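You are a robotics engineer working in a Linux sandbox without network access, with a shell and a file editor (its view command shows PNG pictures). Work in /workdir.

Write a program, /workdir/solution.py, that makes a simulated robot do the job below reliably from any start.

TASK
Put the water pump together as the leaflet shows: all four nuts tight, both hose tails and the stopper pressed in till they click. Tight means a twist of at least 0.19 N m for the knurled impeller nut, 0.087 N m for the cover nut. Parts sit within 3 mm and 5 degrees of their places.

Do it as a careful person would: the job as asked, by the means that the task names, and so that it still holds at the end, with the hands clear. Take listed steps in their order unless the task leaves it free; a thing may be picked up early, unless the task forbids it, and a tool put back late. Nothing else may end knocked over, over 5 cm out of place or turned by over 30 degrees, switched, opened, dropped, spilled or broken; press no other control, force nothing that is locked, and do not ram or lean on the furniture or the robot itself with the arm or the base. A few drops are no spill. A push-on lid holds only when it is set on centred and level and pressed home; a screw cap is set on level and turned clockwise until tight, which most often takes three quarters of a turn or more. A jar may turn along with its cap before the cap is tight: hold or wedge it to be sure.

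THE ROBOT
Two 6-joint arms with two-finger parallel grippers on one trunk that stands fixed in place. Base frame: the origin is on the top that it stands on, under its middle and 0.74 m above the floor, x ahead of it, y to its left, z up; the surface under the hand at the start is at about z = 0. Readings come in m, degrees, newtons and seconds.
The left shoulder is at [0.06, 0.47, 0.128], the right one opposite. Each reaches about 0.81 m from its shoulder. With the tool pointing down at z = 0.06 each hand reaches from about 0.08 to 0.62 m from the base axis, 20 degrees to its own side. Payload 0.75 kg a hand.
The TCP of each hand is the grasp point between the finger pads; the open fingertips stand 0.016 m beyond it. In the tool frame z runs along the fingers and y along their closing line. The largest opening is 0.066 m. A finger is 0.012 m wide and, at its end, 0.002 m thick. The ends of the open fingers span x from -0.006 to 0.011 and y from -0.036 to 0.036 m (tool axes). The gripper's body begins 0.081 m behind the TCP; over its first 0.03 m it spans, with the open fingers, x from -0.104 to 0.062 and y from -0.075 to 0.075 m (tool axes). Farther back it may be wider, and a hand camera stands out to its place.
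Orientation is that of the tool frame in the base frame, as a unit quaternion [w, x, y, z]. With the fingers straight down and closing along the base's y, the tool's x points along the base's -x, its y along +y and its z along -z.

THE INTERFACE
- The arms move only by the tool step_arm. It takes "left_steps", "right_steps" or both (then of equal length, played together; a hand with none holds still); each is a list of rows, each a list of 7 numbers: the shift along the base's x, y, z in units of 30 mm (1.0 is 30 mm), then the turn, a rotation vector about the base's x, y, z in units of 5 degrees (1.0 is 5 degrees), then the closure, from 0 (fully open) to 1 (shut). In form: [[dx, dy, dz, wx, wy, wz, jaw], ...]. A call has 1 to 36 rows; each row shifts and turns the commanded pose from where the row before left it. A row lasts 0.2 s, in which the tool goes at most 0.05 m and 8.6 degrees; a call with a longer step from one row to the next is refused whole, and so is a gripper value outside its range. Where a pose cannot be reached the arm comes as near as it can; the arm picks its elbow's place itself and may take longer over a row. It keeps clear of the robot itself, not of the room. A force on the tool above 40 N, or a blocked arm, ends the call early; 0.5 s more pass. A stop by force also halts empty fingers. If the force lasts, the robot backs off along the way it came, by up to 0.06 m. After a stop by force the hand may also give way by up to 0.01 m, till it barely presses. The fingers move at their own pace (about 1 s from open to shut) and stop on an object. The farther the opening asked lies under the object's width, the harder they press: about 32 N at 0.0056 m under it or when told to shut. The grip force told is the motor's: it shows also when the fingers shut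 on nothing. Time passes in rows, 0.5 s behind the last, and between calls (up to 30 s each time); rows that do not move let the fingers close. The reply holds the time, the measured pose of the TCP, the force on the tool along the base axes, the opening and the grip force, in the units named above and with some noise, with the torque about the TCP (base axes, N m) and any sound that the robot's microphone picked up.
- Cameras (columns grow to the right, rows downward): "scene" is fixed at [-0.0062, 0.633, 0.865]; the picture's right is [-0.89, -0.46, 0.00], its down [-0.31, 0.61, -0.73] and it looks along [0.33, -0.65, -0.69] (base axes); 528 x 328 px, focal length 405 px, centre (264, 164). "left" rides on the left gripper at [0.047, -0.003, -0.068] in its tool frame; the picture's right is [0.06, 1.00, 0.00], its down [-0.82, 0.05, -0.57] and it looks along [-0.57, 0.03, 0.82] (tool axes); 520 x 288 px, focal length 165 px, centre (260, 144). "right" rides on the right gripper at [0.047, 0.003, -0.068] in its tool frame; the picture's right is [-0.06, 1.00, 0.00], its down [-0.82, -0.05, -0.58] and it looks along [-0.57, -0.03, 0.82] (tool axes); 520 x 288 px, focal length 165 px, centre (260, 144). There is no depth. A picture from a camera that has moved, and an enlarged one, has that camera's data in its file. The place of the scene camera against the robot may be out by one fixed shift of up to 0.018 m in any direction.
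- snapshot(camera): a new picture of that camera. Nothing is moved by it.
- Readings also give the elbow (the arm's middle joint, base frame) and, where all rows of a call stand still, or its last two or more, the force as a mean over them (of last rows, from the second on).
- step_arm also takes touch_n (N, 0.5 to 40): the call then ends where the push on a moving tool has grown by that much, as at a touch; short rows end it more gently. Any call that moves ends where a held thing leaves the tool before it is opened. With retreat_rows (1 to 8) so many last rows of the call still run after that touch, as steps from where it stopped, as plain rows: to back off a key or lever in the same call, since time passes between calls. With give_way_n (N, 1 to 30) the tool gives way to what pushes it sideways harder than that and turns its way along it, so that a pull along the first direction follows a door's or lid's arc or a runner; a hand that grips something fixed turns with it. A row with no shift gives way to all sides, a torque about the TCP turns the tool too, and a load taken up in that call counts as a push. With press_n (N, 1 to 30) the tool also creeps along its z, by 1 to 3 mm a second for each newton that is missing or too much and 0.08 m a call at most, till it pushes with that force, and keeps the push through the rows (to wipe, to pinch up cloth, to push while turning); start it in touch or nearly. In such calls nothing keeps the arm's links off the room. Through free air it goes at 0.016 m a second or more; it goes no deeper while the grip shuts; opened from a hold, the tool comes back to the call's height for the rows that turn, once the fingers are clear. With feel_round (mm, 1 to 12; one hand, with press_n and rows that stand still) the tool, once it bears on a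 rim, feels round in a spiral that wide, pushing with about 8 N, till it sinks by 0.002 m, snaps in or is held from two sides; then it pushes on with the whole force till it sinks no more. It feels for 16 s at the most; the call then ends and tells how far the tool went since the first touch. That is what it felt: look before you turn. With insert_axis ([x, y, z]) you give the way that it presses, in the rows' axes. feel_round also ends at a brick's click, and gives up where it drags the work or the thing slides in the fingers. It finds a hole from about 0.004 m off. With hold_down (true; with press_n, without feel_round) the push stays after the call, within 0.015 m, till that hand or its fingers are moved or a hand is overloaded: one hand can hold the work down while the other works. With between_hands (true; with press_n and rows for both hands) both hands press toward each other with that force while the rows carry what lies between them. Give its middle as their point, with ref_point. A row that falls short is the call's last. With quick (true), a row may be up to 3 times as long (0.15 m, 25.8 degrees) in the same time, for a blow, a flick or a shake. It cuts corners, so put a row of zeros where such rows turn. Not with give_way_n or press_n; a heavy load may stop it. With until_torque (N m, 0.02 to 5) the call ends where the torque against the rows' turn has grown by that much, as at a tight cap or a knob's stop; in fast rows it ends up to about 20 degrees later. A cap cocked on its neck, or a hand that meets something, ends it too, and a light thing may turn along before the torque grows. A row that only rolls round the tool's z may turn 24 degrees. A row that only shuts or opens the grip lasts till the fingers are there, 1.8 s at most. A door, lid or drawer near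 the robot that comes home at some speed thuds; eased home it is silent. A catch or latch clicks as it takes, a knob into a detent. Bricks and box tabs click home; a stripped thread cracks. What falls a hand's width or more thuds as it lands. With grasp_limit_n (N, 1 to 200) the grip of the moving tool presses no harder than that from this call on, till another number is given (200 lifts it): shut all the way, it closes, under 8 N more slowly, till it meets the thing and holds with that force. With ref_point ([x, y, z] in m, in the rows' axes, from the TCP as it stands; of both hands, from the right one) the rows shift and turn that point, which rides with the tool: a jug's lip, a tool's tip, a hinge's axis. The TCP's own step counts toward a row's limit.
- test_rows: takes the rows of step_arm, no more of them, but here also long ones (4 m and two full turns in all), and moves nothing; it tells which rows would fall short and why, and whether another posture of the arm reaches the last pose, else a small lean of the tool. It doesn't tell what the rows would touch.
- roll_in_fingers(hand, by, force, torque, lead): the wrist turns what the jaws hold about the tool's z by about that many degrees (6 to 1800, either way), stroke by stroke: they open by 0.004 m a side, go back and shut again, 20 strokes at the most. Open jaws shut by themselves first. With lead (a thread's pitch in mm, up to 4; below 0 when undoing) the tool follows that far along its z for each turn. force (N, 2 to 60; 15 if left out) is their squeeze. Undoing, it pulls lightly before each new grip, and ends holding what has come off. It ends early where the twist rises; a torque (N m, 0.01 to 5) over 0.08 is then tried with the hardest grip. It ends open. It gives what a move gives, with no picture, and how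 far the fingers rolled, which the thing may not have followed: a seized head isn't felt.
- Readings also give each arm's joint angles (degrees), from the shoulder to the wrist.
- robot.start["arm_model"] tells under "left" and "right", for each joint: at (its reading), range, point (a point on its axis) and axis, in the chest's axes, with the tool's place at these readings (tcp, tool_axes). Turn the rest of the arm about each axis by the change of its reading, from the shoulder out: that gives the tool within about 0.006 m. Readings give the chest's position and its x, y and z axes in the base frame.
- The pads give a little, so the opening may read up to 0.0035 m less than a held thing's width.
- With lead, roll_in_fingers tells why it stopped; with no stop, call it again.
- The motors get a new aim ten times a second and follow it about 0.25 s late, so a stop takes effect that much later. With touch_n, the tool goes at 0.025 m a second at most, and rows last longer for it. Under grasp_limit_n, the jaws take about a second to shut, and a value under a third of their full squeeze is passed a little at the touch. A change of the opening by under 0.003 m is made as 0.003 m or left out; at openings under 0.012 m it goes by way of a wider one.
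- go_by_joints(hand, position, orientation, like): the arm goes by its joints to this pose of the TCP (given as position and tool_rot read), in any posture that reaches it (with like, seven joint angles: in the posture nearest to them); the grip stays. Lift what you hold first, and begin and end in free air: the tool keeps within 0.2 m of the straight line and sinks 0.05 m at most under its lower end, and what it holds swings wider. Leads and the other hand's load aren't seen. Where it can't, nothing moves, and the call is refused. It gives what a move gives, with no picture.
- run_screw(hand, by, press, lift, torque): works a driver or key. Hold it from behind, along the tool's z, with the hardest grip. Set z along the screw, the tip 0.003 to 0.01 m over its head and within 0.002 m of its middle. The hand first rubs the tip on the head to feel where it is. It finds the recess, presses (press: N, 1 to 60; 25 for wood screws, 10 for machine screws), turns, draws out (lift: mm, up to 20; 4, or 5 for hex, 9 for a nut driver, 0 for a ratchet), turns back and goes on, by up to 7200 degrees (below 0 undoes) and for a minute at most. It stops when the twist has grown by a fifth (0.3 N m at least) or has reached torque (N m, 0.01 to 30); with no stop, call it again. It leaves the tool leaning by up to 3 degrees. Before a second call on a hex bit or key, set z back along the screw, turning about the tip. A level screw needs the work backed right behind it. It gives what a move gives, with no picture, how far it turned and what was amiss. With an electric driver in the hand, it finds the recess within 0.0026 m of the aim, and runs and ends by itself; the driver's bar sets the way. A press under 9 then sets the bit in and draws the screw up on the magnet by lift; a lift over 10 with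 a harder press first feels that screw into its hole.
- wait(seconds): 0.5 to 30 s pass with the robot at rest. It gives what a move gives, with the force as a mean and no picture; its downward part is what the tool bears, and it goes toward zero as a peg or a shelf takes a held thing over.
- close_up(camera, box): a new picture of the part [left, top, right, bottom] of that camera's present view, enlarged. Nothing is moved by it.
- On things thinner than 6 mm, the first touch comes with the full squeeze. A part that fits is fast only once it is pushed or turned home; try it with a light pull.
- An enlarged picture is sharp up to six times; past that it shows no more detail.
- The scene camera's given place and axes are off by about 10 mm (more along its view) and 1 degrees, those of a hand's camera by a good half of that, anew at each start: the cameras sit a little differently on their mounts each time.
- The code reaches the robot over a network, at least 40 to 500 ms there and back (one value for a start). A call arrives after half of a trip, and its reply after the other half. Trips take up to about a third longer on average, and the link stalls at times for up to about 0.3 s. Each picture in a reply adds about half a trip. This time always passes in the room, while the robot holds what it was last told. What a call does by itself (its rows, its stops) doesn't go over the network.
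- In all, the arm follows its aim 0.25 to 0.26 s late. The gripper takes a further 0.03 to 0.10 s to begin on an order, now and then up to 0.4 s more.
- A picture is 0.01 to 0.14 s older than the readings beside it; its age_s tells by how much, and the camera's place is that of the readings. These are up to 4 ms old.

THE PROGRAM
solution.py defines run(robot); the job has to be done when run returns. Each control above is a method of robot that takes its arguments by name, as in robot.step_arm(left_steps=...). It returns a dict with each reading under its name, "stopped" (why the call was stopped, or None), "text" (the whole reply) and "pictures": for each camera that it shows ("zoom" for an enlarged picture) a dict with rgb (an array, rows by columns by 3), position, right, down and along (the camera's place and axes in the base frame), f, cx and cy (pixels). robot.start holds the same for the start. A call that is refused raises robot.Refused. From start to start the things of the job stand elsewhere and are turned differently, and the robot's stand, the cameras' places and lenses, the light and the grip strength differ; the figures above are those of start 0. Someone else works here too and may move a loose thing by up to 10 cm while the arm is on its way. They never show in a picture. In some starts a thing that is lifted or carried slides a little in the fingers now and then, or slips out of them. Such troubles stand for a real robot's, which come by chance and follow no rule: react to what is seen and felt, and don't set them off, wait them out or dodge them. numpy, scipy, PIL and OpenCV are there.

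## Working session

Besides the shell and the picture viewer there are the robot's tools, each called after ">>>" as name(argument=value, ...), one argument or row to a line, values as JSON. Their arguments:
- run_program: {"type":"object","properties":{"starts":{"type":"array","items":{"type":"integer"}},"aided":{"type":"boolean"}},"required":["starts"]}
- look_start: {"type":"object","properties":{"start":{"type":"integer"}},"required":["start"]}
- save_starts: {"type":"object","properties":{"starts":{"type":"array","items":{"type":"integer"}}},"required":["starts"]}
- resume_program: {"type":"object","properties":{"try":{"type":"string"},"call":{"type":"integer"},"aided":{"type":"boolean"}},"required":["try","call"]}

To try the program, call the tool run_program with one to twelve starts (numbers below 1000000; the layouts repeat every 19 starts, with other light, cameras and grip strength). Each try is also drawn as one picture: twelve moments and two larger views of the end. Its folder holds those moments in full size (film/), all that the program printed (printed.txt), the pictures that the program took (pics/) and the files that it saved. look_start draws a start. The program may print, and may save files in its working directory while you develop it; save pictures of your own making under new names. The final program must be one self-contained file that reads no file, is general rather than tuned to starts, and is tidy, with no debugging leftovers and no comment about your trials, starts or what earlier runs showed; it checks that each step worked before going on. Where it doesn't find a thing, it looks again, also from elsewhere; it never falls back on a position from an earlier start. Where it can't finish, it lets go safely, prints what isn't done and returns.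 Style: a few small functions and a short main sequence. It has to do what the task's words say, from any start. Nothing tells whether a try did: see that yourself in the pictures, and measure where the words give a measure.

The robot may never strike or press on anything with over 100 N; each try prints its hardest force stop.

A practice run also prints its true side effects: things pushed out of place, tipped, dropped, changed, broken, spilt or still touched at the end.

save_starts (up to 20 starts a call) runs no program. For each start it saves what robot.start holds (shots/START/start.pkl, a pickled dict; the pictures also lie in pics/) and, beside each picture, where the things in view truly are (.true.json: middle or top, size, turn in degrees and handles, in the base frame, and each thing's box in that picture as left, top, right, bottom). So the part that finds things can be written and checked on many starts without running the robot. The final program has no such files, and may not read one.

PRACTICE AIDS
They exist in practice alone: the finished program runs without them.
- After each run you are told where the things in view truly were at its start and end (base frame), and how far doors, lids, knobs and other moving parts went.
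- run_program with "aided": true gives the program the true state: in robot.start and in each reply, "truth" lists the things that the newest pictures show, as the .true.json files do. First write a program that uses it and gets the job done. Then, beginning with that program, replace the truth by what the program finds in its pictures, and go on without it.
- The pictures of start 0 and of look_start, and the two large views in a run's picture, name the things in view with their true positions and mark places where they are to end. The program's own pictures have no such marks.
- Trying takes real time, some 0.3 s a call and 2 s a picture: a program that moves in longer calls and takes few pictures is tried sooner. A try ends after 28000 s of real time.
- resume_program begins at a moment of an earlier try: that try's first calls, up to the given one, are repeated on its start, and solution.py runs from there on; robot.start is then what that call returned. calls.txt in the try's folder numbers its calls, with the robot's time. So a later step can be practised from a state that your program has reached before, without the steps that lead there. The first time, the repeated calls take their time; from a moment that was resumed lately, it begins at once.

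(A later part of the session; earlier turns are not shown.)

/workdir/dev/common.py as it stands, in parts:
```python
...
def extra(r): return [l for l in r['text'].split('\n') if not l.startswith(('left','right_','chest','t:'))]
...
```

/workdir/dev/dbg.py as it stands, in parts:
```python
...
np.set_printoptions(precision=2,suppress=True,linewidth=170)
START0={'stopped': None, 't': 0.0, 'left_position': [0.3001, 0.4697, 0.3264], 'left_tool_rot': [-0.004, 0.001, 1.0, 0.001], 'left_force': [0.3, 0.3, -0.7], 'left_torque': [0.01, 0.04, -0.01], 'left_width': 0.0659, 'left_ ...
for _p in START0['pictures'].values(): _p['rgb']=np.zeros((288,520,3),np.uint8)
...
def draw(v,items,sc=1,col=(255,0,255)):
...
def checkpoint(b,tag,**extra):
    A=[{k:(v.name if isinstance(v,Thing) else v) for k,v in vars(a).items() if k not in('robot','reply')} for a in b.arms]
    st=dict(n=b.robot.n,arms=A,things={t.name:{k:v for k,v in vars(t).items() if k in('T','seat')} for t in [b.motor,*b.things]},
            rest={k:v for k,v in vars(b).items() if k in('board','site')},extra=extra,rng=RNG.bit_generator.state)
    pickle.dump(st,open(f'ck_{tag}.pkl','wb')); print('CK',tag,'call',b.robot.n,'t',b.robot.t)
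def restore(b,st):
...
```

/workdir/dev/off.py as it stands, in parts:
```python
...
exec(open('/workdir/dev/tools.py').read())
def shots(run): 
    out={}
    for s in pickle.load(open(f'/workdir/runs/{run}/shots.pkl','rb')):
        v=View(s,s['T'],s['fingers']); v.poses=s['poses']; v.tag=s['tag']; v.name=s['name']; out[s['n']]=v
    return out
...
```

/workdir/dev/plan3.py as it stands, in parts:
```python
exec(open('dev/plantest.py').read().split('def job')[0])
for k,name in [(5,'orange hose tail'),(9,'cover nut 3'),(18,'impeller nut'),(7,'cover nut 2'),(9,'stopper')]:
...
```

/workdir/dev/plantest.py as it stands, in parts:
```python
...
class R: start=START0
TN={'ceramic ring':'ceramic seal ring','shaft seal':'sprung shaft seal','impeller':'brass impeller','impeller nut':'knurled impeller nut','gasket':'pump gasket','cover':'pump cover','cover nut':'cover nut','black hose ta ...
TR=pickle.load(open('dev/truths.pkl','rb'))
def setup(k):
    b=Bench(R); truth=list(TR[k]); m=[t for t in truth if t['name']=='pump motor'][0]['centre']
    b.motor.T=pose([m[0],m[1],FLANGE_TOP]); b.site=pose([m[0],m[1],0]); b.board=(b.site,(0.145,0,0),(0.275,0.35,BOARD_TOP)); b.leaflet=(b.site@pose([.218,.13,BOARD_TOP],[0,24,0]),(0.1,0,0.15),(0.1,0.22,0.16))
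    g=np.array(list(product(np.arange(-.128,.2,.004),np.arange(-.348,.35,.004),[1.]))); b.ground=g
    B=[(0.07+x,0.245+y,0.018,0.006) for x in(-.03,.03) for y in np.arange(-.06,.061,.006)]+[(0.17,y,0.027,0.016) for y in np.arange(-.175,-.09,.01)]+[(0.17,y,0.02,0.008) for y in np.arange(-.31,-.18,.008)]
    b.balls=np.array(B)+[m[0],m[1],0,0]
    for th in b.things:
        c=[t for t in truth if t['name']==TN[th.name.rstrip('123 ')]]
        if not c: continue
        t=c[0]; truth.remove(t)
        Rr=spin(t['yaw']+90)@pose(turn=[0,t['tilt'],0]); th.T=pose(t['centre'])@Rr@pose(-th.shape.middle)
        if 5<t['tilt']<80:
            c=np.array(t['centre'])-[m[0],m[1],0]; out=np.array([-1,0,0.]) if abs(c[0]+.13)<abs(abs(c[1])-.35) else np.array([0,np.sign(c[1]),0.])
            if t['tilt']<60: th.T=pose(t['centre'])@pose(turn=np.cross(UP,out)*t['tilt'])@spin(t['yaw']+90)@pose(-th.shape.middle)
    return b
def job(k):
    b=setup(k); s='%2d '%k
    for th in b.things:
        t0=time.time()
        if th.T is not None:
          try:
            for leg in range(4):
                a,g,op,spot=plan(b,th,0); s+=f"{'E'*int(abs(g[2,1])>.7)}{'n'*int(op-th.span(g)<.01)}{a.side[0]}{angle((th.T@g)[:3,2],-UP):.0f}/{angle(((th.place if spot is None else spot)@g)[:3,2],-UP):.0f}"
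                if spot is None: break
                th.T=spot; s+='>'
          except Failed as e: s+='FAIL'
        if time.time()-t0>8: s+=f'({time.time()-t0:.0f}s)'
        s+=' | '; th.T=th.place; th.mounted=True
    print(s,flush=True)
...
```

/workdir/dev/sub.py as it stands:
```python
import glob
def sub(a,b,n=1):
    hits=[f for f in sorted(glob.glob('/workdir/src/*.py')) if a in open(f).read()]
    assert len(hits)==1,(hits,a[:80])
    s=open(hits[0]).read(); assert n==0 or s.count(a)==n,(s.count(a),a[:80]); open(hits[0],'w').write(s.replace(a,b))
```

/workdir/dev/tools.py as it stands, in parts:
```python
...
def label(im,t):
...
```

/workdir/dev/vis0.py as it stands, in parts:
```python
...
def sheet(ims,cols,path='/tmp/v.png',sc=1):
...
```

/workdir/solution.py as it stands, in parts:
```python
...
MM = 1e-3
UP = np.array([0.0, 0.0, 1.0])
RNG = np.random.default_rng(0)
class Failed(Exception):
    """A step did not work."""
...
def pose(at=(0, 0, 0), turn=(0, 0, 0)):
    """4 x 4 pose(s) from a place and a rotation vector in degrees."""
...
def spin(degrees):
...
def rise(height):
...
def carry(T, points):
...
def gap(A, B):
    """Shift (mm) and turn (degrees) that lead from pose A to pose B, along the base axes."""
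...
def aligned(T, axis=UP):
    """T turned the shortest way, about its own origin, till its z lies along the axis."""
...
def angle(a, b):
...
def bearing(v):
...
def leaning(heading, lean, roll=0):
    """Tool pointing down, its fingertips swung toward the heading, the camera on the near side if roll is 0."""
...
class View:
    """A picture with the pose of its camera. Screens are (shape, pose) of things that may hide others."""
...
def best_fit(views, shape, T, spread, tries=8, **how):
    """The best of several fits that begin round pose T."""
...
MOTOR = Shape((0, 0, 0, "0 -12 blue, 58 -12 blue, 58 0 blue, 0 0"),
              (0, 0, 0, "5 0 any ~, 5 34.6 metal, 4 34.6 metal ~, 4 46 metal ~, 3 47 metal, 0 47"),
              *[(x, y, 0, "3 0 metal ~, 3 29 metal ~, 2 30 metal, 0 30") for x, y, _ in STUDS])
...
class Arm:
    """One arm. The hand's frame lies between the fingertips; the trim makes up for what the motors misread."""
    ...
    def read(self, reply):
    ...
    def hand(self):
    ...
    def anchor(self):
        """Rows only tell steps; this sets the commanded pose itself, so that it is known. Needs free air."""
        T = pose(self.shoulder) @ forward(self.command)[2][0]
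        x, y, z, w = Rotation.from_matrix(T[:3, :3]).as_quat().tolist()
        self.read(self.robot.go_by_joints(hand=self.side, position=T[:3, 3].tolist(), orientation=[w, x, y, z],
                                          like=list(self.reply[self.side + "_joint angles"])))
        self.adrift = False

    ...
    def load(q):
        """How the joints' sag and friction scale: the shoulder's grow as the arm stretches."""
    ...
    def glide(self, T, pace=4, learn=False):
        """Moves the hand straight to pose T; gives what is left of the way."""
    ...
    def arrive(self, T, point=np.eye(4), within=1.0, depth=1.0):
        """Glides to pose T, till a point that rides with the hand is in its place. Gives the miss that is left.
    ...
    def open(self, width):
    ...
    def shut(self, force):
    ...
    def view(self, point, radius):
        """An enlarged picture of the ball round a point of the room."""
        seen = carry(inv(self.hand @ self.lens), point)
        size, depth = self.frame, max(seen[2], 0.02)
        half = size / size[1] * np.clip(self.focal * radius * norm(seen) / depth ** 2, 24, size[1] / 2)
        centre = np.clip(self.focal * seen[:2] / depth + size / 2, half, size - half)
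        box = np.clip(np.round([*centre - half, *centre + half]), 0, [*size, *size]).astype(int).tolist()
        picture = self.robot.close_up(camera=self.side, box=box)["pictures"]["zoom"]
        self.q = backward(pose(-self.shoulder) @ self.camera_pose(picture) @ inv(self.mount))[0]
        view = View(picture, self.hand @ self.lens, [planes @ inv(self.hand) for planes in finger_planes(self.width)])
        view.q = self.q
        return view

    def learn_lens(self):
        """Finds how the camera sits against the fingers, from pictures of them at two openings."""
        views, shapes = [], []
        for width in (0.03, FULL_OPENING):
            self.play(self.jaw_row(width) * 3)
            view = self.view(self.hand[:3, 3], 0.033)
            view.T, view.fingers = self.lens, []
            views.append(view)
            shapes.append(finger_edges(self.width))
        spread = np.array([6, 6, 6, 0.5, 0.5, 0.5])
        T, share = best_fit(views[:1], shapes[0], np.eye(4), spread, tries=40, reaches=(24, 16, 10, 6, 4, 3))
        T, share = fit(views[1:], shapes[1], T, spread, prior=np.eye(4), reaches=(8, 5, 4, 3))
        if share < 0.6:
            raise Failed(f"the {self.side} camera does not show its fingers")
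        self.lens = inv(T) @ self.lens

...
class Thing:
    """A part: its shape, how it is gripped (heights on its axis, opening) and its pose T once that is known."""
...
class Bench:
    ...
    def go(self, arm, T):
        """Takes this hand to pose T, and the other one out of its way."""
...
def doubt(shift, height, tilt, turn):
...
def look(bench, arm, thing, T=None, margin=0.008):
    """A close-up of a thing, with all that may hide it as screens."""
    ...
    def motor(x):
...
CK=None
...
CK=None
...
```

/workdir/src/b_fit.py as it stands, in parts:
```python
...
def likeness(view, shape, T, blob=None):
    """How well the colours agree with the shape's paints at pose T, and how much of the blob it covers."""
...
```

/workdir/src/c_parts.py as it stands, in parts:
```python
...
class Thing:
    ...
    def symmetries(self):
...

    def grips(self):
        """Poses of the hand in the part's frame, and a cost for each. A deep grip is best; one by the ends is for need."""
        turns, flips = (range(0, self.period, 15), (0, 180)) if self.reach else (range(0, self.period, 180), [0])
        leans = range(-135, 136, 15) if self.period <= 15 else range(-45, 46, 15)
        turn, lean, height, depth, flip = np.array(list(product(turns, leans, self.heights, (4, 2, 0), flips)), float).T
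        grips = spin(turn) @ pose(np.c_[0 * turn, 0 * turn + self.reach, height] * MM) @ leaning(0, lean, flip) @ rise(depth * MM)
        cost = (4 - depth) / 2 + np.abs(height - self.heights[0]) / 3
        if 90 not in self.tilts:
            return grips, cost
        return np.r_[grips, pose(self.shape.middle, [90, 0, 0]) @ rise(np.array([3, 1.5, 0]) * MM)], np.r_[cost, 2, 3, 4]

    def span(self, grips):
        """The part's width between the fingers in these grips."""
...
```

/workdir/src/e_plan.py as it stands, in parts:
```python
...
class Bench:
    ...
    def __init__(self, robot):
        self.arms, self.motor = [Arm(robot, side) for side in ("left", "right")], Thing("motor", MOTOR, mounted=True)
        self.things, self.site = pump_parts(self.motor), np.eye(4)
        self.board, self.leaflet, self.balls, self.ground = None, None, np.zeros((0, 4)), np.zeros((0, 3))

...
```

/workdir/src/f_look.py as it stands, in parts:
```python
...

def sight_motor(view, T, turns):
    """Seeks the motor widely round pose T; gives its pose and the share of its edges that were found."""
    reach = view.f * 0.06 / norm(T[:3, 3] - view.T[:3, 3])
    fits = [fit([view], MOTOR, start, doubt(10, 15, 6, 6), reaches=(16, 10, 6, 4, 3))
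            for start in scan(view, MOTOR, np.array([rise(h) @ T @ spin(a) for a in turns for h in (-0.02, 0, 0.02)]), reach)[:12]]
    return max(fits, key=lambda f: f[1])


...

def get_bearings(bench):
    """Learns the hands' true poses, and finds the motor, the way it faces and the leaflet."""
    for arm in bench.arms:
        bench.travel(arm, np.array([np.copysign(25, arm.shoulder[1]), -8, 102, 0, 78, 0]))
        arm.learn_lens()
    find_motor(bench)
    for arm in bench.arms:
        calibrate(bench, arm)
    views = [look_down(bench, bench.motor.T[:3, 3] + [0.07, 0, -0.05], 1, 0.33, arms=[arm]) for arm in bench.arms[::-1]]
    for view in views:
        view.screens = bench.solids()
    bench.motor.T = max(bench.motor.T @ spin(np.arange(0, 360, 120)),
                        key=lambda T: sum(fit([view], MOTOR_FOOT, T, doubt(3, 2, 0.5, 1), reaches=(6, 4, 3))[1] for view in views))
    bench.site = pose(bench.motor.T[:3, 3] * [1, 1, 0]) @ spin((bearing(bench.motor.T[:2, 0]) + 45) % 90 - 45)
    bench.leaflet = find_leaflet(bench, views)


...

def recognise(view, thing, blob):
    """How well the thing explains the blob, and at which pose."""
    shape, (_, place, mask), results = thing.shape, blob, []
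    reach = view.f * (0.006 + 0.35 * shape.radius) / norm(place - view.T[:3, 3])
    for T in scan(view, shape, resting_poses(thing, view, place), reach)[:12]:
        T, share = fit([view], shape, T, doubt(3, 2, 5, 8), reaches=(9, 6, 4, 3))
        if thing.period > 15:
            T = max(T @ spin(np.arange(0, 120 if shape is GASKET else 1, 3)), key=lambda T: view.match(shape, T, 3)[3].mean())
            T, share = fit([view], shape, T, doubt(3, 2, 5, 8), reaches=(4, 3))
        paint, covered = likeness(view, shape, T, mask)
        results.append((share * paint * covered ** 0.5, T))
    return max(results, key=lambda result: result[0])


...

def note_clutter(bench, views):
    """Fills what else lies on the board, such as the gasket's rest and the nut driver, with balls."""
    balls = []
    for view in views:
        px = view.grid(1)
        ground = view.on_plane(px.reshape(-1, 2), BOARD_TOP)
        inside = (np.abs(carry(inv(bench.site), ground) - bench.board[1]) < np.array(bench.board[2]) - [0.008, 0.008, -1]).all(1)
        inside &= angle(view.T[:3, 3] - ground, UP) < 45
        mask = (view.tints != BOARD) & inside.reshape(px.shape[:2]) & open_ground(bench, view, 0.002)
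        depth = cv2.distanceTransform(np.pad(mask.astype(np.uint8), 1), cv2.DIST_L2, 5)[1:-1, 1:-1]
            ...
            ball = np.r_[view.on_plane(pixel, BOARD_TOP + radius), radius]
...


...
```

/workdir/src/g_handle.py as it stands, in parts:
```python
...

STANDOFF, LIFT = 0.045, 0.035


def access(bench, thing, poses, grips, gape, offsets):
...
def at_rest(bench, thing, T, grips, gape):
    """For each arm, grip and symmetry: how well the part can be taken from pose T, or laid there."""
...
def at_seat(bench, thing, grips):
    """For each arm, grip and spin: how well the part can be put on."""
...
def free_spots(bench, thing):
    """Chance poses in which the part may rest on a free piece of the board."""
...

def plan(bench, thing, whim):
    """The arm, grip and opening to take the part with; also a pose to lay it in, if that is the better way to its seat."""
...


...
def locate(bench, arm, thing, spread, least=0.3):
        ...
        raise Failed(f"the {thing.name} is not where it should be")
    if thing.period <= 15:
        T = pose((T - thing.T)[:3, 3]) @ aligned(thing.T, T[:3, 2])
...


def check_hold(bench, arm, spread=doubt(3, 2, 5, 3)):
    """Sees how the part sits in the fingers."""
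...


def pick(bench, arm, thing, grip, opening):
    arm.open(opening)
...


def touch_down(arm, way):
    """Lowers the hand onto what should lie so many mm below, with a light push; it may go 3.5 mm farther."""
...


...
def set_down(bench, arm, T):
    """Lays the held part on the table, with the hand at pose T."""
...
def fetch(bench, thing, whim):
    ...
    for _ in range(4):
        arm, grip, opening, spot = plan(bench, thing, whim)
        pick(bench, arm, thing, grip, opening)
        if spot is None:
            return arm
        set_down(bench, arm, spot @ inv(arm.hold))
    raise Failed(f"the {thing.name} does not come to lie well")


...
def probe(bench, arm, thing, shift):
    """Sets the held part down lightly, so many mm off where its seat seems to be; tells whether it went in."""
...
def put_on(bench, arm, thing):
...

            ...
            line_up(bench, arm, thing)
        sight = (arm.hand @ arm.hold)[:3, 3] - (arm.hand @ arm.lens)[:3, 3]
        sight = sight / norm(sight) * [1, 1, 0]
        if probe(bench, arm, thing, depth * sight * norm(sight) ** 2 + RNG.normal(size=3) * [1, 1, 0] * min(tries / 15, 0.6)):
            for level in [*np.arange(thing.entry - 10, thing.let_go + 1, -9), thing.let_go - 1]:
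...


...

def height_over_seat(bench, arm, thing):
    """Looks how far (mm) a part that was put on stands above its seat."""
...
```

```bash
cd /workdir && python3 - <<'EOF'
exec(open('dev/sub.py').read())
sub('''    def grips(self):
        """Poses of the hand in the part's frame, and a cost for each. A deep grip is best; one by the ends is for need."""''','''    def grips(self, slew=0):
        """Poses of the hand in the part's frame, and a cost for each. A deep grip is best; one by the ends is for need.

        With a slew, the fingers come at the part askew and straighten it as they shut."""''')
sub('''        grips = spin(turn) @ pose(np.c_[0 * turn, 0 * turn + self.reach, height] * MM) @ leaning(0, lean, flip) @ rise(depth * MM)
''','''        place = pose(np.c_[0 * turn, 0 * turn + self.reach, height] * MM, [slew, 0, 0])
        grips = spin(turn) @ place @ leaning(0, lean, flip) @ rise(depth * MM)
''')
s=open('src/g_handle.py').read()
a=s.index('def plan('); b=s.index('def check_hold')
s=s[:a]+'''def ways_to_take(bench, thing):
    """The merits of all grips on the part where it lies, with the fingers' gape and slew that its corner allows."""
    best = None
    for rank, (gape, slew) in enumerate([(12, 0), (12, 15), (12, -15), (8, 0), (14, 28), (14, -28), (5, 0)]):
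        merits = at_rest(bench, thing, thing.T, thing.grips(slew), gape * MM) - rank / 2
        if best is None or merits.max() > best[0].max():
            best = merits, gape * MM, slew
        if merits.max() > -8:
            break
    return best


def plan(bench, thing, whim):
    """The best way to take the part; with a spot to lay it on, if that is the better way to its seat."""
    (grips, cost), (take, gape, slew) = thing.grips(), ways_to_take(bench, thing)
    cost, seats = cost + whim * RNG.normal(size=len(cost)), at_seat(bench, thing, grips)
    takes, gives = take.max(2) - cost, seats.max(2)
    options, useful = [((takes + gives).max(), takes + gives, None)], np.maximum(takes, gives).max(0) > -np.inf
    for T in free_spots(bench, thing):
        if options[0][0] > -14 or sum(option[0] > -25 for option in options) > 10:
            break
        there = np.full(take.shape, -np.inf)
        there[:, useful] = at_rest(bench, thing, T, grips[useful], 0.012)
        first, second = takes + there.max(2), max((there.max(2) - cost + gives).max(), -40)
        unsteady = abs(angle(T[:3, 2], UP) - thing.tilts[0]) > 1
        options.append((second + first.max() / 3 - 4 * unsteady, first, T @ thing.symmetries()[there.argmax(2)]))
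    best, merit, spots = max(options, key=lambda option: option[0])
    if best == -np.inf:
        raise Failed(f"no hand can take the {thing.name}")
    arm, k = np.unravel_index(merit.argmax(), merit.shape)
    thing.T, thing.seat = thing.T @ thing.symmetries()[take[arm, k].argmax()], thing.seat @ thing.spins[seats[arm, k].argmax()]
    return Way(bench.arms[arm], thing.grips(slew)[0][k], grips[k], thing.span(grips[k]) + gape, None if spots is None else spots[arm, k])


# ---------------------------------------------------------------- picking and placing

def sight(bench, arm, thing, spread, tries):
    """The thing's pose in a close-up from where the hand is, and the share of its edges that were found."""
    view = look(bench, arm, thing, margin=1.5 * spread[0] * MM + 0.002)
    if thing is arm.held:
        thing.T = arm.hand @ arm.hold
    reach = view.f * spread[0] * MM / norm(thing.middle - view.T[:3, 3])
    reaches, rolls = [r for r in (24, 16, 10) if r < 2 * reach] + [6, 4, 3], thing.shape.rolls
    T, share = max((best_fit([view], thing.shape, thing.T @ spin(a), spread, tries=tries // len(rolls), reaches=reaches)
                    for a in rolls), key=lambda f: f[1])
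    return T, share * (thing.mounted or thing is arm.held or likeness(view, thing.shape, T)[0] > 0.35)


def locate(bench, arm, thing, spread):
    """Looks where exactly the thing is, and seeks it more widely if it shows poorly there. The pump moves as one."""
    T, share = sight(bench, arm, thing, spread, 24)
    if share < 0.45:
        T, share = max((T, share + 0.08), sight(bench, arm, thing, 3 * spread, 72), key=lambda f: f[1])
    if share < 0.38:
        raise Failed(f"the {thing.name} is not where it should be")
    if thing.period <= 15 and thing is not bench.motor:
        T = pose((T - thing.T)[:3, 3]) @ aligned(thing.T, T[:3, 2])
    change = T @ inv(thing.T)
    for moved in [t for t in [bench.motor, *bench.things] if t.mounted] if thing.mounted else [thing]:
        moved.T = change @ moved.T


'''+s[b:]
open('src/g_handle.py','w').write(s)
sub('''STANDOFF, LIFT = 0.045, 0.035
''','''STANDOFF, LIFT = 0.045, 0.035
Way = namedtuple("Way", "arm approach grip opening spot")
''')
s=open('src/g_handle.py').read()
a=s.index('def pick('); b=s.index('def touch_down')
s=s[:a]+'''def pick(bench, thing, way):
    """Takes the part, after two looks on the way there, and lifts it."""
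    arm = way.arm
    arm.open(way.opening)
    bench.go(arm, thing.T @ way.approach @ rise(-STANDOFF))
    locate(bench, arm, thing, doubt(5, 3, 3, 5))
    arm.glide(thing.T @ way.approach @ rise(-0.02), learn=True)
    locate(bench, arm, thing, doubt(3, 2, 2, 2))
    arm.arrive(thing.T @ way.approach, within=0.7, depth=1)
    arm.shut(thing.force)
    arm.held, arm.hold, arm.source = thing, inv(arm.hand) @ thing.T @ way.approach @ inv(way.grip), arm.hand
    arm.glide(rise(LIFT) @ arm.hand, 5)
    check_hold(bench, arm)


'''+s[b:]
open('src/g_handle.py','w').write(s)
sub('''        arm, grip, opening, spot = plan(bench, thing, whim)
        pick(bench, arm, thing, grip, opening)
        if spot is None:
            return arm
        set_down(bench, arm, spot @ inv(arm.hold))''','''        way = plan(bench, thing, whim)
        pick(bench, thing, way)
        if way.spot is None:
            return way.arm
        set_down(bench, way.arm, way.spot @ inv(way.arm.hold))''')
sub('    if thing.period <= 15 and thing is not bench.motor:','    if thing.period <= 15:')
sub('Thing("motor", MOTOR, mounted=True)','Thing("motor", MOTOR, mounted=True, period=360)')
s=open('dev/plantest.py').read()
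s=s.replace("a,g,op,spot=plan","a,ap,g,op,spot=plan").replace("{a.side[0]}","{'s'*int(not np.allclose(ap,g))}{a.side[0]}")
open('dev/plantest.py','w').write(s)
EOF
python3 - <<'EOF'
head=open('/workdir/dev/dbg.py').read().split('class Counted')[0]
open('/workdir/dev/start0.py','w').write(head)
EOF
cat > dev/harness.py <<'EOF'
np.set_printoptions(precision=1,suppress=True,linewidth=200)
cv2.setNumThreads(1)
TN={'motor':'pump motor','ceramic ring':'ceramic seal ring','shaft seal':'sprung shaft seal','impeller':'brass impeller','impeller nut':'knurled impeller nut','gasket':'pump gasket','cover':'pump cover','cover nut':'cover nut','black hose tail':'black hose tail','orange hose tail':'orange hose tail','stopper':'priming stopper','strainer':'inlet strainer'}
class D: n=0; t=0; depth=0; trace=[]; calls=[]; shots=[]; view=None; truth=[]; bench=None; stat={}; t0=time.time(); fails=[]; used=[]; sounds=[]
def LOG(*a): D.trace.append('%4d %s%s'%(D.n,' '*D.depth,' '.join(str(x) for x in a)))
class Counted:
    def __init__(s,r,start): s.r=r; s.start=start; s.Refused=r.Refused
    def __getattr__(s,k):
        f=getattr(s.r,k)
        def call(**kw):
            D.n+=1; out=f(**kw); D.t=out.get('t',D.t)
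            if out.get('stopped'): LOG('STOP',k,out['stopped'])
            if k=='close_up': D.truth=out.get('truth') or []
            else:
                side='left' if 'left_steps' in kw or kw.get('hand')=='left' else 'right'
                D.calls.append((D.n,D.t,side,*[out[side+'_'+x] for x in('position','tool_rot','force','torque','width')]))
                ex=[l for l in out['text'].split('\n') if l.strip() and not l.startswith(('left_','right_','chest','t:','truth'))]
                if ex and k!='go_by_joints': LOG('TEXT',' / '.join(ex)[:200],[x for x in out if not x.startswith(('left_','right_','chest')) and x not in('t','text','pictures','stopped','truth')])
            return out
        return call
SHAPES={id(v):k for k,v in list(globals().items()) if isinstance(v,Shape)}
_view=Arm.view
def view_(s,*a):
    v=_view(s,*a); v.rec=dict(n=D.n,side=s.side,jpg=cv2.imencode('.jpg',v.rgb[...,::-1],[cv2.IMWRITE_JPEG_QUALITY,90])[1],f=v.f,cx=v.centre[0]+.5,cy=v.centre[1]+.5,T=v.T,q=v.q,hand=s.hand,fingers=v.fingers,fits={},truth=[{k:t[k] for k in('name','centre','yaw','tilt')} for t in D.truth if 'centre' in t],tag='')
    D.shots.append(v.rec); D.view=v; return v
Arm.view=view_
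_fit=fit
def fit(views,shape,*a,**k):
    T,s=_fit(views,shape,*a,**k); r=views[0].rec; nm=SHAPES.get(id(shape))
    if nm and s>=r['fits'].get(nm,(0,0))[1]: r['fits'][nm]=(T,s); r['screens']=[(SHAPES[id(x)],y) for x,y in views[0].screens]
    return T,s
def true_off(th,T):
    c=[t for t in D.truth if t['name']==TN[th.name.rstrip('123 ')]]
    if not c or th.name=='motor': return ''
    m=carry(T,th.shape.middle); t=min(c,key=lambda t:norm(m-t['centre'])); return 'true%s tilt %d/%d'%(np.round((t['centre']-m)*1e3).astype(int),t['tilt'],angle(T[:3,2],UP))
def show(x):
    if isinstance(x,Thing): return x.name
    if isinstance(x,Arm): return x.side[0]
    if isinstance(x,(float,np.floating)): return '%.3g'%x
    if isinstance(x,(int,bool,np.bool_)): return str(x)
    if isinstance(x,np.ndarray) and x.shape==(3,): return str(x*(1e3 if 0<np.abs(x).max()<.7 and x[2]!=0 else 1))
    return ''
def wrap(name,after=None,block=False,owner=None):
    f=getattr(owner,name) if owner else globals().get(name)
    if not f: return
    def g(*a,**k):
        head=name+' '+' '.join(filter(None,map(show,a))); D.stat[name]=D.stat.get(name,0)+1
        if block: LOG(head); D.depth+=1
        n0=len(D.calls)
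        try: r=f(*a,**k)
        except Exception as e:
            if not hasattr(e,'seen'):
                e.seen=1; LOG('!!',name,repr(e)); D.fails.append(f'{D.n}:{name}')
                if not isinstance(e,Failed): LOG(traceback.format_exc()[-900:])
            raise
        finally: D.depth-=block
        D.used=D.calls[n0:]
        if after: LOG('=' if block else head,after(r,*a))
        return r
    setattr(owner,name,g) if owner else globals().update({name:g})
def _sight(r,b,a,th,*x):
    D.view.rec['tag']=f'{th.name} {r[1]:.2f}'; return f'{r[1]:.2f} {gap(th.T,r[0])[:5]} {true_off(th,r[0])}'
def _seat(r,b,a,th,*x):
    s=max(f[1] for f in D.view.rec['fits'].values()); D.view.rec['tag']=f'seat {th.name} {s:.2f}'; return f'{s:.2f} {gap(th.place,th.T)[:5]} {true_off(th,th.T)}'
def _rec(r,v,th,blob): v.rec['tag']+=f' {th.name[:9]} {r[0]:.2f}'; return f'{r[0]:.2f} {carry(r[1],th.shape.middle)*1e3} {true_off(th,r[1])}'
def _plan(w,b,th,*x): return f"{w.arm.side} lean {angle((th.T@w.grip)[:3,2],-UP):.0f}/{angle(((th.place if w.spot is None else w.spot)@w.grip)[:3,2],-UP):.0f} tip {w.grip[:3,3]*1e3} open {w.opening*1e3:.0f}{' slew'*(not np.allclose(w.approach,w.grip))}{'' if w.spot is None else ' RELAY %s'%(w.spot[:3,3]*1e3)}"
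wrap('sight',_sight); wrap('height_over_seat',_seat); wrap('recognise',_rec); wrap('plan',_plan)
wrap('probe',lambda r,b,a,th,s:f'{r} {gap(th.place,a.hand@a.hold)[:5]-[0,0,th.entry,0,0]} F{a.force}')
wrap('arrive',lambda r,*a:f'{r[:5]} x{len(D.used)}',owner=Arm); wrap('shut',lambda r,a,*x:'%.1f'%(a.width*1e3),owner=Arm)
wrap('touch_down',lambda r,a,*x:' '.join('%.1f/%.0f'%(c[3][2]*1e3,c[5][2]) for c in D.used))
wrap('tighten',lambda r,a,*x:f'{r} '+' '.join('%d'%round(100*c[6][2]) for c in D.used)[-260:],True)
wrap('press',lambda r,*x:f'{r} '+' '.join('%.1f/%.0f'%(c[3][2]*1e3,c[5][2]) for c in D.used[-14:]),True)
wrap('screw',lambda r,*x:r,True); wrap('sight_motor',lambda r,*x:'%.2f'%r[1])
wrap('get_bearings',lambda r,b:f"motor {b.motor.T[:3,3]*1e3} yaw {bearing(b.motor.T[:2,0]):.1f} leaflet {carry(inv(b.site),b.leaflet[0][:3,3])*1e3} {b.leaflet[2][1]:.3f} trims {b.arms[0].trim} {b.arms[1].trim}",True)
wrap('note_clutter',lambda r,b,*x:f"balls {len(b.balls)} board {np.array(b.board[1])*1e3} {np.array(b.board[2])*1e3} scores {[round(float(t.score),2) for t in b.things]}")
for _n in 'pick put_on set_down secure sweep examine come_clear line_up release inspect calibrate'.split(): wrap(_n,None,True)
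for _n in 'locate check_hold find_again fetch stroke_plan take_view find_leaflet find_motor'.split(): wrap(_n)
wrap('travel',owner=Bench); wrap('line',owner=Arm); wrap('play',owner=Arm); wrap('learn_lens',owner=Arm)
def checkpoint(b,tag):
    A=[{k:(v.name if isinstance(v,Thing) else v) for k,v in vars(a).items() if k not in('robot','reply')} for a in b.arms]
    st=dict(n=D.n,arms=A,things={t.name:{k:getattr(t,k) for k in('T','mounted','score')} for t in [b.motor,*b.things]},
            rest={k:v for k,v in vars(b).items() if k not in('arms','motor','things')},rng=RNG.bit_generator.state)
    st['rest']['ground']=st['rest']['ground'][::8].astype(np.float32)
    pickle.dump(st,open(f'ck_{tag}.pkl','wb')); LOG('CK',tag,'t',D.t,'real',int(time.time()-D.t0)); dump(False)
def restore(b,st):
    by={t.name:t for t in [b.motor,*b.things]}
    for k,v in st['things'].items(): vars(by[k]).update(v)
    for a,d in zip(b.arms,st['arms']): vars(a).update(d); a.held=by.get(a.held)
    vars(b).update(st['rest']); D.n=st['n']; RNG.bit_generator.state=st['rng']
def dump(all=True):
    open('trace.txt','w').write('\n'.join(D.trace)+'\n')
    if all:
        for i in range(0,len(D.shots),400): pickle.dump(D.shots[i:i+400],open(f'shots{i//400}.pkl','wb'))
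        pickle.dump(D.calls,open('log.pkl','wb'))
_install,_bearings,_sweep,_clutter,_run=install,get_bearings,sweep,note_clutter,run
SUMMARY=[]; SKIP=set(); UNTIL=99
def get_bearings(b):
    D.bench=b
    if CK: restore(b,CK); SKIP.update(t.name for t in b.things if t.mounted); D.skip=1
    else: _bearings(b); checkpoint(b,'cal')
def sweep(b,*a,**k):
    if getattr(D,'skip',0) and b.board: return None
    return _sweep(b,*a,**k)
def note_clutter(b,views):
    D.skip=0
    if views is not None: _clutter(b,views)
def install(b,th,*a):
    i=b.things.index(th)
    if th.name in SKIP or i>UNTIL: return
    checkpoint(b,str(i)); LOG('####',th.name); D.stat.clear(); D.fails.clear()
    try: _install(b,th,*a)
    finally: SUMMARY.append(f"{i}:"+''.join(f"{c}{D.stat[k]}" for c,k in zip('kpPs',('pick','probe','press','screw')) if D.stat.get(k,0)>(c=='k'))+(f'!{len(D.fails)}'*bool(D.fails)))
def run(robot):
    try: _run(Counted(robot,START0 if CK else robot.start))
    except Exception: LOG(traceback.format_exc()); print(traceback.format_exc()[-400:])
    print(' '.join(SUMMARY),'real',int(time.time()-D.t0)); LOG('SUMMARY',*SUMMARY); dump()
EOF
cat > dev/build.py <<'EOF'
# usage: build.py final | build.py dev [ck.pkl|-] [extra.py]
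import sys,glob,base64,zlib,pickle
src=''.join(open(f).read() for f in sorted(glob.glob('/workdir/src/*.py')))
if sys.argv[1]=='dev':
    ck='None'
    if len(sys.argv)>2 and sys.argv[2]!='-':
        raw=open(sys.argv[2],'rb').read(); ck='pickle.loads(zlib.decompress(base64.b64decode(%r)))'%base64.b64encode(zlib.compress(raw)); print('resume at call',pickle.loads(raw)['n'])
    src+=open('/workdir/dev/start0.py').read()+'\nCK=%s\n'%ck+open('/workdir/dev/harness.py').read()
    for f in sys.argv[3:]: src+=open(f).read() if f.endswith('.py') else f+'\n'
compile(src,'solution.py','exec'); open('/workdir/solution.py','w').write(src); print(len(src.splitlines()),'lines')
EOF
cat > dev/pics.py <<'EOF'
# usage: pics.py run cols scale n1 n2 ... (a-b ranges); suffix r = raw
import sys
exec(open('/workdir/dev/off.py').read())
S=shots(sys.argv[1]); ims=[]
for a in sys.argv[4:]:
    raw=a.endswith('r'); a=a.rstrip('r'); lo,hi=map(int,a.split('-')) if '-' in a else (int(a),int(a))
    for n in S:
        if lo<=n<=hi:
            v=S[n]; F=sorted(v.rec['fits'].items(),key=lambda f:-f[1][1])[:1]
            ims.append(label(draw(v,[] if raw else [(globals()[k],T) for k,(T,s) in F]),f"{n} {v.rec['side'][0]} {v.rec['tag']}"))
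sheet(ims,int(sys.argv[2]),sc=float(sys.argv[3])); print(len(ims))
EOF
python3 - <<'EOF'
s=open('/workdir/dev/off.py').read()
a=s.index('def shots'); b=s.index('def ck(')
s=s[:a]+'''def rundir(run): return sorted(glob.glob(f'/workdir/runs/{run}') or glob.glob(f'/workdir/runs/*_start{run}'))[-1]
def shots(run):
    out={}
    for f in sorted(glob.glob(rundir(run)+'/shots?.pkl')):
        for s in pickle.load(open(f,'rb')):
            s['rgb']=cv2.imdecode(s['jpg'],1)[...,::-1].copy(); v=View(s,s['T'],s['fingers']); v.rec=s; v.screens=[(globals()[k],T) for k,T in s.get('screens',[])]; out[s['n']]=v
    return out
'''+s[b:]
open('/workdir/dev/off.py','w').write(s)
EOF
OMP_NUM_THREADS=1 timeout 560 python3 dev/plantest.py 5 9 18 7 2>&1 | sort -n | tail -30; python3 dev/build.py dev
```

```text
                    ~~~~^^^^^^^^^^^^^^^
                   ~~~~^^^^^^^^
           ~~~~~~~~~~~~~~~~~~~~~~~~~~~~~~~~~~~~~~~~~~~~~~~~~~~~~~~^^
    Pool(2).map(job,[int(a) for a in sys.argv[1:]] or range(19),1)
    a,ap,g,op,spot=plan(b,th,0); s+=f"{'E'*int(abs(g[2,1])>.7)}{'n'*int(op-th.span(g)<.01)}{'s'*int(not np.allclose(ap,g))}{a.side[0]}{angle((th.T@g)[:3,2],-UP):.0f}/{angle(((th.place if spot is None else spot)@g)[:3,2],-UP):.0f}"
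    raise self._value
    result = (True, func(*args, **kwds))
    return list(map(*args))
    return self._map_async(func, iterable, mapstar, chunksize).get()
    ~~~~~~~~~~~^^^^^^^^^^^^^^^^^^^^^^^^^^^^^^^^^^^^^^^^^^^^^^^^^^^
  File "/workdir/dev/plantest.py", line 28, in job
  File "/workdir/dev/plantest.py", line 38, in <module>
  File "<string>", line 10, in access
  File "<string>", line 23, in at_rest
  File "<string>", line 47, in ways_to_take
  File "<string>", line 57, in plan
"""
"""
The above exception was the direct cause of the following exception:
Traceback (most recent call last):
Traceback (most recent call last):
TypeError: tuple indices must be integers or slices, not tuple
TypeError: tuple indices must be integers or slices, not tuple
multiprocessing.pool.RemoteTraceback: 
1645 lines
```

```bash
cd /workdir && python3 - <<'EOF'
exec(open('dev/sub.py').read())
sub('at_rest(bench, thing, thing.T, thing.grips(slew), gape * MM)','at_rest(bench, thing, thing.T, thing.grips(slew)[0], gape * MM)')
sub('''        sight = (arm.hand @ arm.hold)[:3, 3] - (arm.hand @ arm.lens)[:3, 3]
        sight = sight / norm(sight) * [1, 1, 0]
        if probe(bench, arm, thing, depth * sight * norm(sight) ** 2 +''','''        way = (arm.hand @ arm.hold)[:3, 3] - (arm.hand @ arm.lens)[:3, 3]
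        way = way / norm(way) * [1, 1, 0]
        if probe(bench, arm, thing, depth * way * norm(way) ** 2 +''')
EOF
OMP_NUM_THREADS=1 timeout 560 python3 dev/plantest.py 5 9 18 7 2>&1 | tail -8; python3 dev/build.py dev
```

```text
 9 l0/0 | l20/15 | l0/0 | l30/30 | l0/0 | r10/0>l15/15 | l45/45 | r45/45>l15/15 | sl45/45 | sl45/45>l45/45 | r30/60 | r30/60 | l15/15 | 
 5 l15/15 | l30/30 | l10/30 | l15/15 | l0/0 | r11/0>l30/30 | r30/60 | r30/60 | r45/45 | r45/45 | l30/60 | FAIL(20s) | l15/15 | 
18 l15/15 | l15/15 | l15/15 | sl15/0>l60/30(18s) | l0/0 | r30/30 | Er0/0>r45/45 | r45/45 |  | r45/45 | r30/60 | l30/60 | r30/30 | 
 7 l0/0 | l15/15 | l15/15 | r15/15 | l0/0 | r15/15 | r45/45 | nr21/15>l45/45(39s) | r45/45 | r45/45 | r15/15>r45/45 | r45/45 | l30/60 | 
1645 lines
```

```bash
cd /workdir && python3 - <<'EOF'
exec(open('dev/sub.py').read())
sub('pose(self.shape.middle, [90, 0, 0])','pose(self.shape.middle, [90 + slew / 2, 0, 0])')
EOF
OMP_NUM_THREADS=1 timeout 560 python3 dev/plantest.py 5 2>&1 | tail -8; python3 dev/build.py dev
```

```text
 5 l15/15 | l30/30 | l10/30 | l15/15 | l0/0 | r11/0>l30/30 | r30/60 | r30/60 | r45/45 | r45/45 | l30/60 | Esl45/30>l45/45(12s) | l15/15 | 
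1645 lines
```

>>> run_program(
  starts=[0,4,6],
  aided=true,
)

```text
start 0: the program ran to its end; ended at 11169 s after 5677 calls; force stops 128, the hardest at 123 N; side effects: wet end motor tipped; wet end stopper on the floor; wet end motor was pushed out of place; wet end driver was pushed out of place; picture: runs/043_start0/film.png
truly, at the start (base frame, m): ceramic seal ring middle [0.312, 0.094, 0.016], turned -84.0 degrees; sprung shaft seal middle [0.438, 0.002, 0.019], turned -85.0 degrees; brass impeller middle [0.202, 0.141, 0.019], turned 12.0 degrees; pump gasket middle [0.4, 0.095, 0.026], turned -90.0 degrees; pump cover middle [0.364, -0.424, 0.046], turned -46.0 degrees; inlet strainer middle [0.369, -0.277, 0.028], turned 25.0 degrees; knurled impeller nut middle [0.48, -0.179, 0.018], turned 180.0 degrees; cover nut middle [0.282, 0.016, 0.017], turned -177.0 degrees; cover nut middle [0.422, -0.238, 0.017], turned -177.0 degrees; cover nut middle [0.495, -0.133, 0.017], turned -176.0 degrees; black hose tail middle [0.17, -0.347, 0.014], turned 62.0 degrees; orange hose tail middle [0.491, -0.069, 0.026], turned 33.0 degrees; priming stopper middle [0.203, -0.145, 0.019], turned 133.0 degrees; pump motor middle [0.33, -0.15, 0.098], turned -90.0 degrees; pump work board middle [0.475, -0.15, 0.006], turned -90.0 degrees; nut driver middle [0.5, -0.35, 0.027], turned -90.0 degrees
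truly, at the end (base frame, m): ceramic seal ring middle [0.525, -0.328, 0.068], turned -35.0 degrees; sprung shaft seal middle [0.518, -0.337, 0.068], turned 125.0 degrees; brass impeller middle [0.24, -0.534, 0.007], turned 147.0 degrees; pump gasket middle [0.385, 0.116, 0.026], turned -96.0 degrees; pump cover middle [0.692, -0.561, 0.034], turned -45.0 degrees; inlet strainer middle [0.709, -0.308, 0.024], turned -127.0 degrees; knurled impeller nut middle [0.459, -0.154, 0.018], turned -170.0 degrees; cover nut middle [0.281, 0.017, 0.017], turned -26.0 degrees; cover nut middle [0.469, -0.127, 0.017], turned 174.0 degrees; black hose tail middle [0.17, -0.347, 0.014], turned 62.0 degrees; orange hose tail middle [0.517, -0.377, -0.639], turned 58.0 degrees; gasket rest middle [0.385, 0.116, 0.018], turned -96.0 degrees
Stopped, as the impeller nut is not where it should be. Not done: impeller nut, gasket, cover, cover nut 1, cover nut 2, cover nut 3, stopper, black hose tail, orange hose tail, strainer.
0:p1 1:p1P1 2:p1 3:k4!294 real 15466

start 4: the program ran to its end; ended at 1632 s after 895 calls; force stops 0; side effects: none; picture: runs/043_start4/film.png
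truly, at the start (base frame, m): ceramic seal ring middle [0.187, 0.091, 0.01], turned -71.0 degrees; sprung shaft seal middle [0.475, 0.133, 0.019], turned 104.0 degrees; brass impeller middle [0.193, 0.277, 0.016], turned 17.0 degrees; pump gasket middle [0.4, 0.245, 0.026], turned -90.0 degrees; pump cover middle [0.367, -0.337, 0.046], turned -117.0 degrees; inlet strainer middle [0.247, 0.118, 0.028], turned -87.0 degrees; knurled impeller nut middle [0.298, 0.315, 0.018], turned -40.0 degrees; cover nut middle [0.477, -0.01, 0.017], turned -175.0 degrees; cover nut middle [0.338, -0.185, 0.017], turned -174.0 degrees; cover nut middle [0.412, -0.2, 0.017], turned -174.0 degrees; black hose tail middle [0.202, -0.341, 0.025], turned 148.0 degrees; orange hose tail middle [0.227, 0.028, 0.026], turned -175.0 degrees; priming stopper middle [0.204, -0.075, 0.019], turned -119.0 degrees; pump motor middle [0.33, 0.0, 0.098], turned -90.0 degrees; gasket rest middle [0.4, 0.245, 0.018], turned -90.0 degrees; pump leaflet middle [0.644, 0.13, 0.145], turned -90.0 degrees
truly, at the end (base frame, m): sprung shaft seal middle [0.331, -0.001, 0.153], turned 86.0 degrees; brass impeller middle [0.331, -0.001, 0.167], turned 135.0 degrees; pump gasket middle [0.4, 0.245, 0.026], turned -90.0 degrees; pump cover middle [0.367, -0.337, 0.046], turned -117.0 degrees; inlet strainer middle [0.247, 0.118, 0.028], turned -87.0 degrees; knurled impeller nut middle [0.331, -0.001, 0.186], turned -170.0 degrees; cover nut middle [0.477, -0.01, 0.017], turned -175.0 degrees; cover nut middle [0.338, -0.185, 0.017], turned -174.0 degrees; cover nut middle [0.412, -0.2, 0.017], turned -174.0 degrees; black hose tail middle [0.202, -0.341, 0.025], turned 148.0 degrees; orange hose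 tail middle [0.227, 0.027, 0.026], turned -175.0 degrees; priming stopper middle [0.204, -0.075, 0.019], turned -119.0 degrees; gasket rest middle [0.4, 0.245, 0.018], turned -90.0 degrees
Stopped, as the left arm does not reach. Not done: impeller nut, gasket, cover, cover nut 1, cover nut 2, cover nut 3, stopper, black hose tail, orange hose tail, strainer.
0:k2p1!1 1:p1P26!6 2:p1 3:p1s7!10 real 2490

start 6: the program ran to its end; ended at 1170 s after 541 calls; force stops 0; side effects: none; picture: runs/043_start6/film.png
truly, at the start (base frame, m): ceramic seal ring middle [0.429, 0.164, 0.016], turned 175.0 degrees; sprung shaft seal middle [0.231, 0.193, 0.019], turned 46.0 degrees; brass impeller middle [0.139, 0.113, 0.016], turned 84.0 degrees; pump gasket middle [0.35, 0.245, 0.026], turned -90.0 degrees; pump cover middle [0.206, -0.317, 0.046], turned -40.0 degrees; inlet strainer middle [0.177, 0.006, 0.028], turned -71.0 degrees; knurled impeller nut middle [0.288, 0.363, 0.012], turned 3.0 degrees; cover nut middle [0.277, 0.159, 0.017], turned -173.0 degrees; cover nut middle [0.125, -0.215, 0.005], turned -79.0 degrees; cover nut middle [0.362, -0.334, 0.017], turned -174.0 degrees; black hose tail middle [0.129, -0.074, 0.013], turned 171.0 degrees; orange hose tail middle [0.375, 0.104, 0.026], turned -115.0 degrees; priming stopper middle [0.247, -0.124, 0.019], turned 23.0 degrees; gasket rest middle [0.35, 0.245, 0.018], turned -90.0 degrees; pump motor middle [0.28, 0.0, 0.098], turned -90.0 degrees; pump leaflet middle [0.594, 0.13, 0.145], turned -90.0 degrees
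truly, at the end (base frame, m): ceramic seal ring middle [0.28, 0.001, 0.141], turned 96.0 degrees; sprung shaft seal middle [0.28, 0.001, 0.153], turned -60.0 degrees; brass impeller middle [0.28, 0.001, 0.166], turned -160.0 degrees; pump gasket middle [0.35, 0.245, 0.026], turned -90.0 degrees; pump cover middle [0.206, -0.317, 0.046], turned -40.0 degrees; inlet strainer middle [0.177, 0.006, 0.028], turned -71.0 degrees; knurled impeller nut middle [0.28, 0.0, 0.186], turned 129.0 degrees; cover nut middle [0.277, 0.159, 0.017], turned -173.0 degrees; cover nut middle [0.125, -0.215, 0.005], turned -79.0 degrees; cover nut middle [0.362, -0.334, 0.017], turned -173.0 degrees; black hose tail middle [0.129, -0.074, 0.013], turned 171.0 degrees; orange hose tail middle [0.371, 0.106, 0.026], turned 158.0 degrees; priming stopper middle [0.246, -0.123, 0.019], turned 108.0 degrees; gasket rest middle [0.35, 0.245, 0.018], turned -90.0 degrees
Stopped, as the right arm does not reach. Not done: impeller nut, gasket, cover, cover nut 1, cover nut 2, cover nut 3, stopper, black hose tail, orange hose tail, strainer.
0:p1 1:p1P6!1 2:p1 3:k2p1s7!10 real 1576
```

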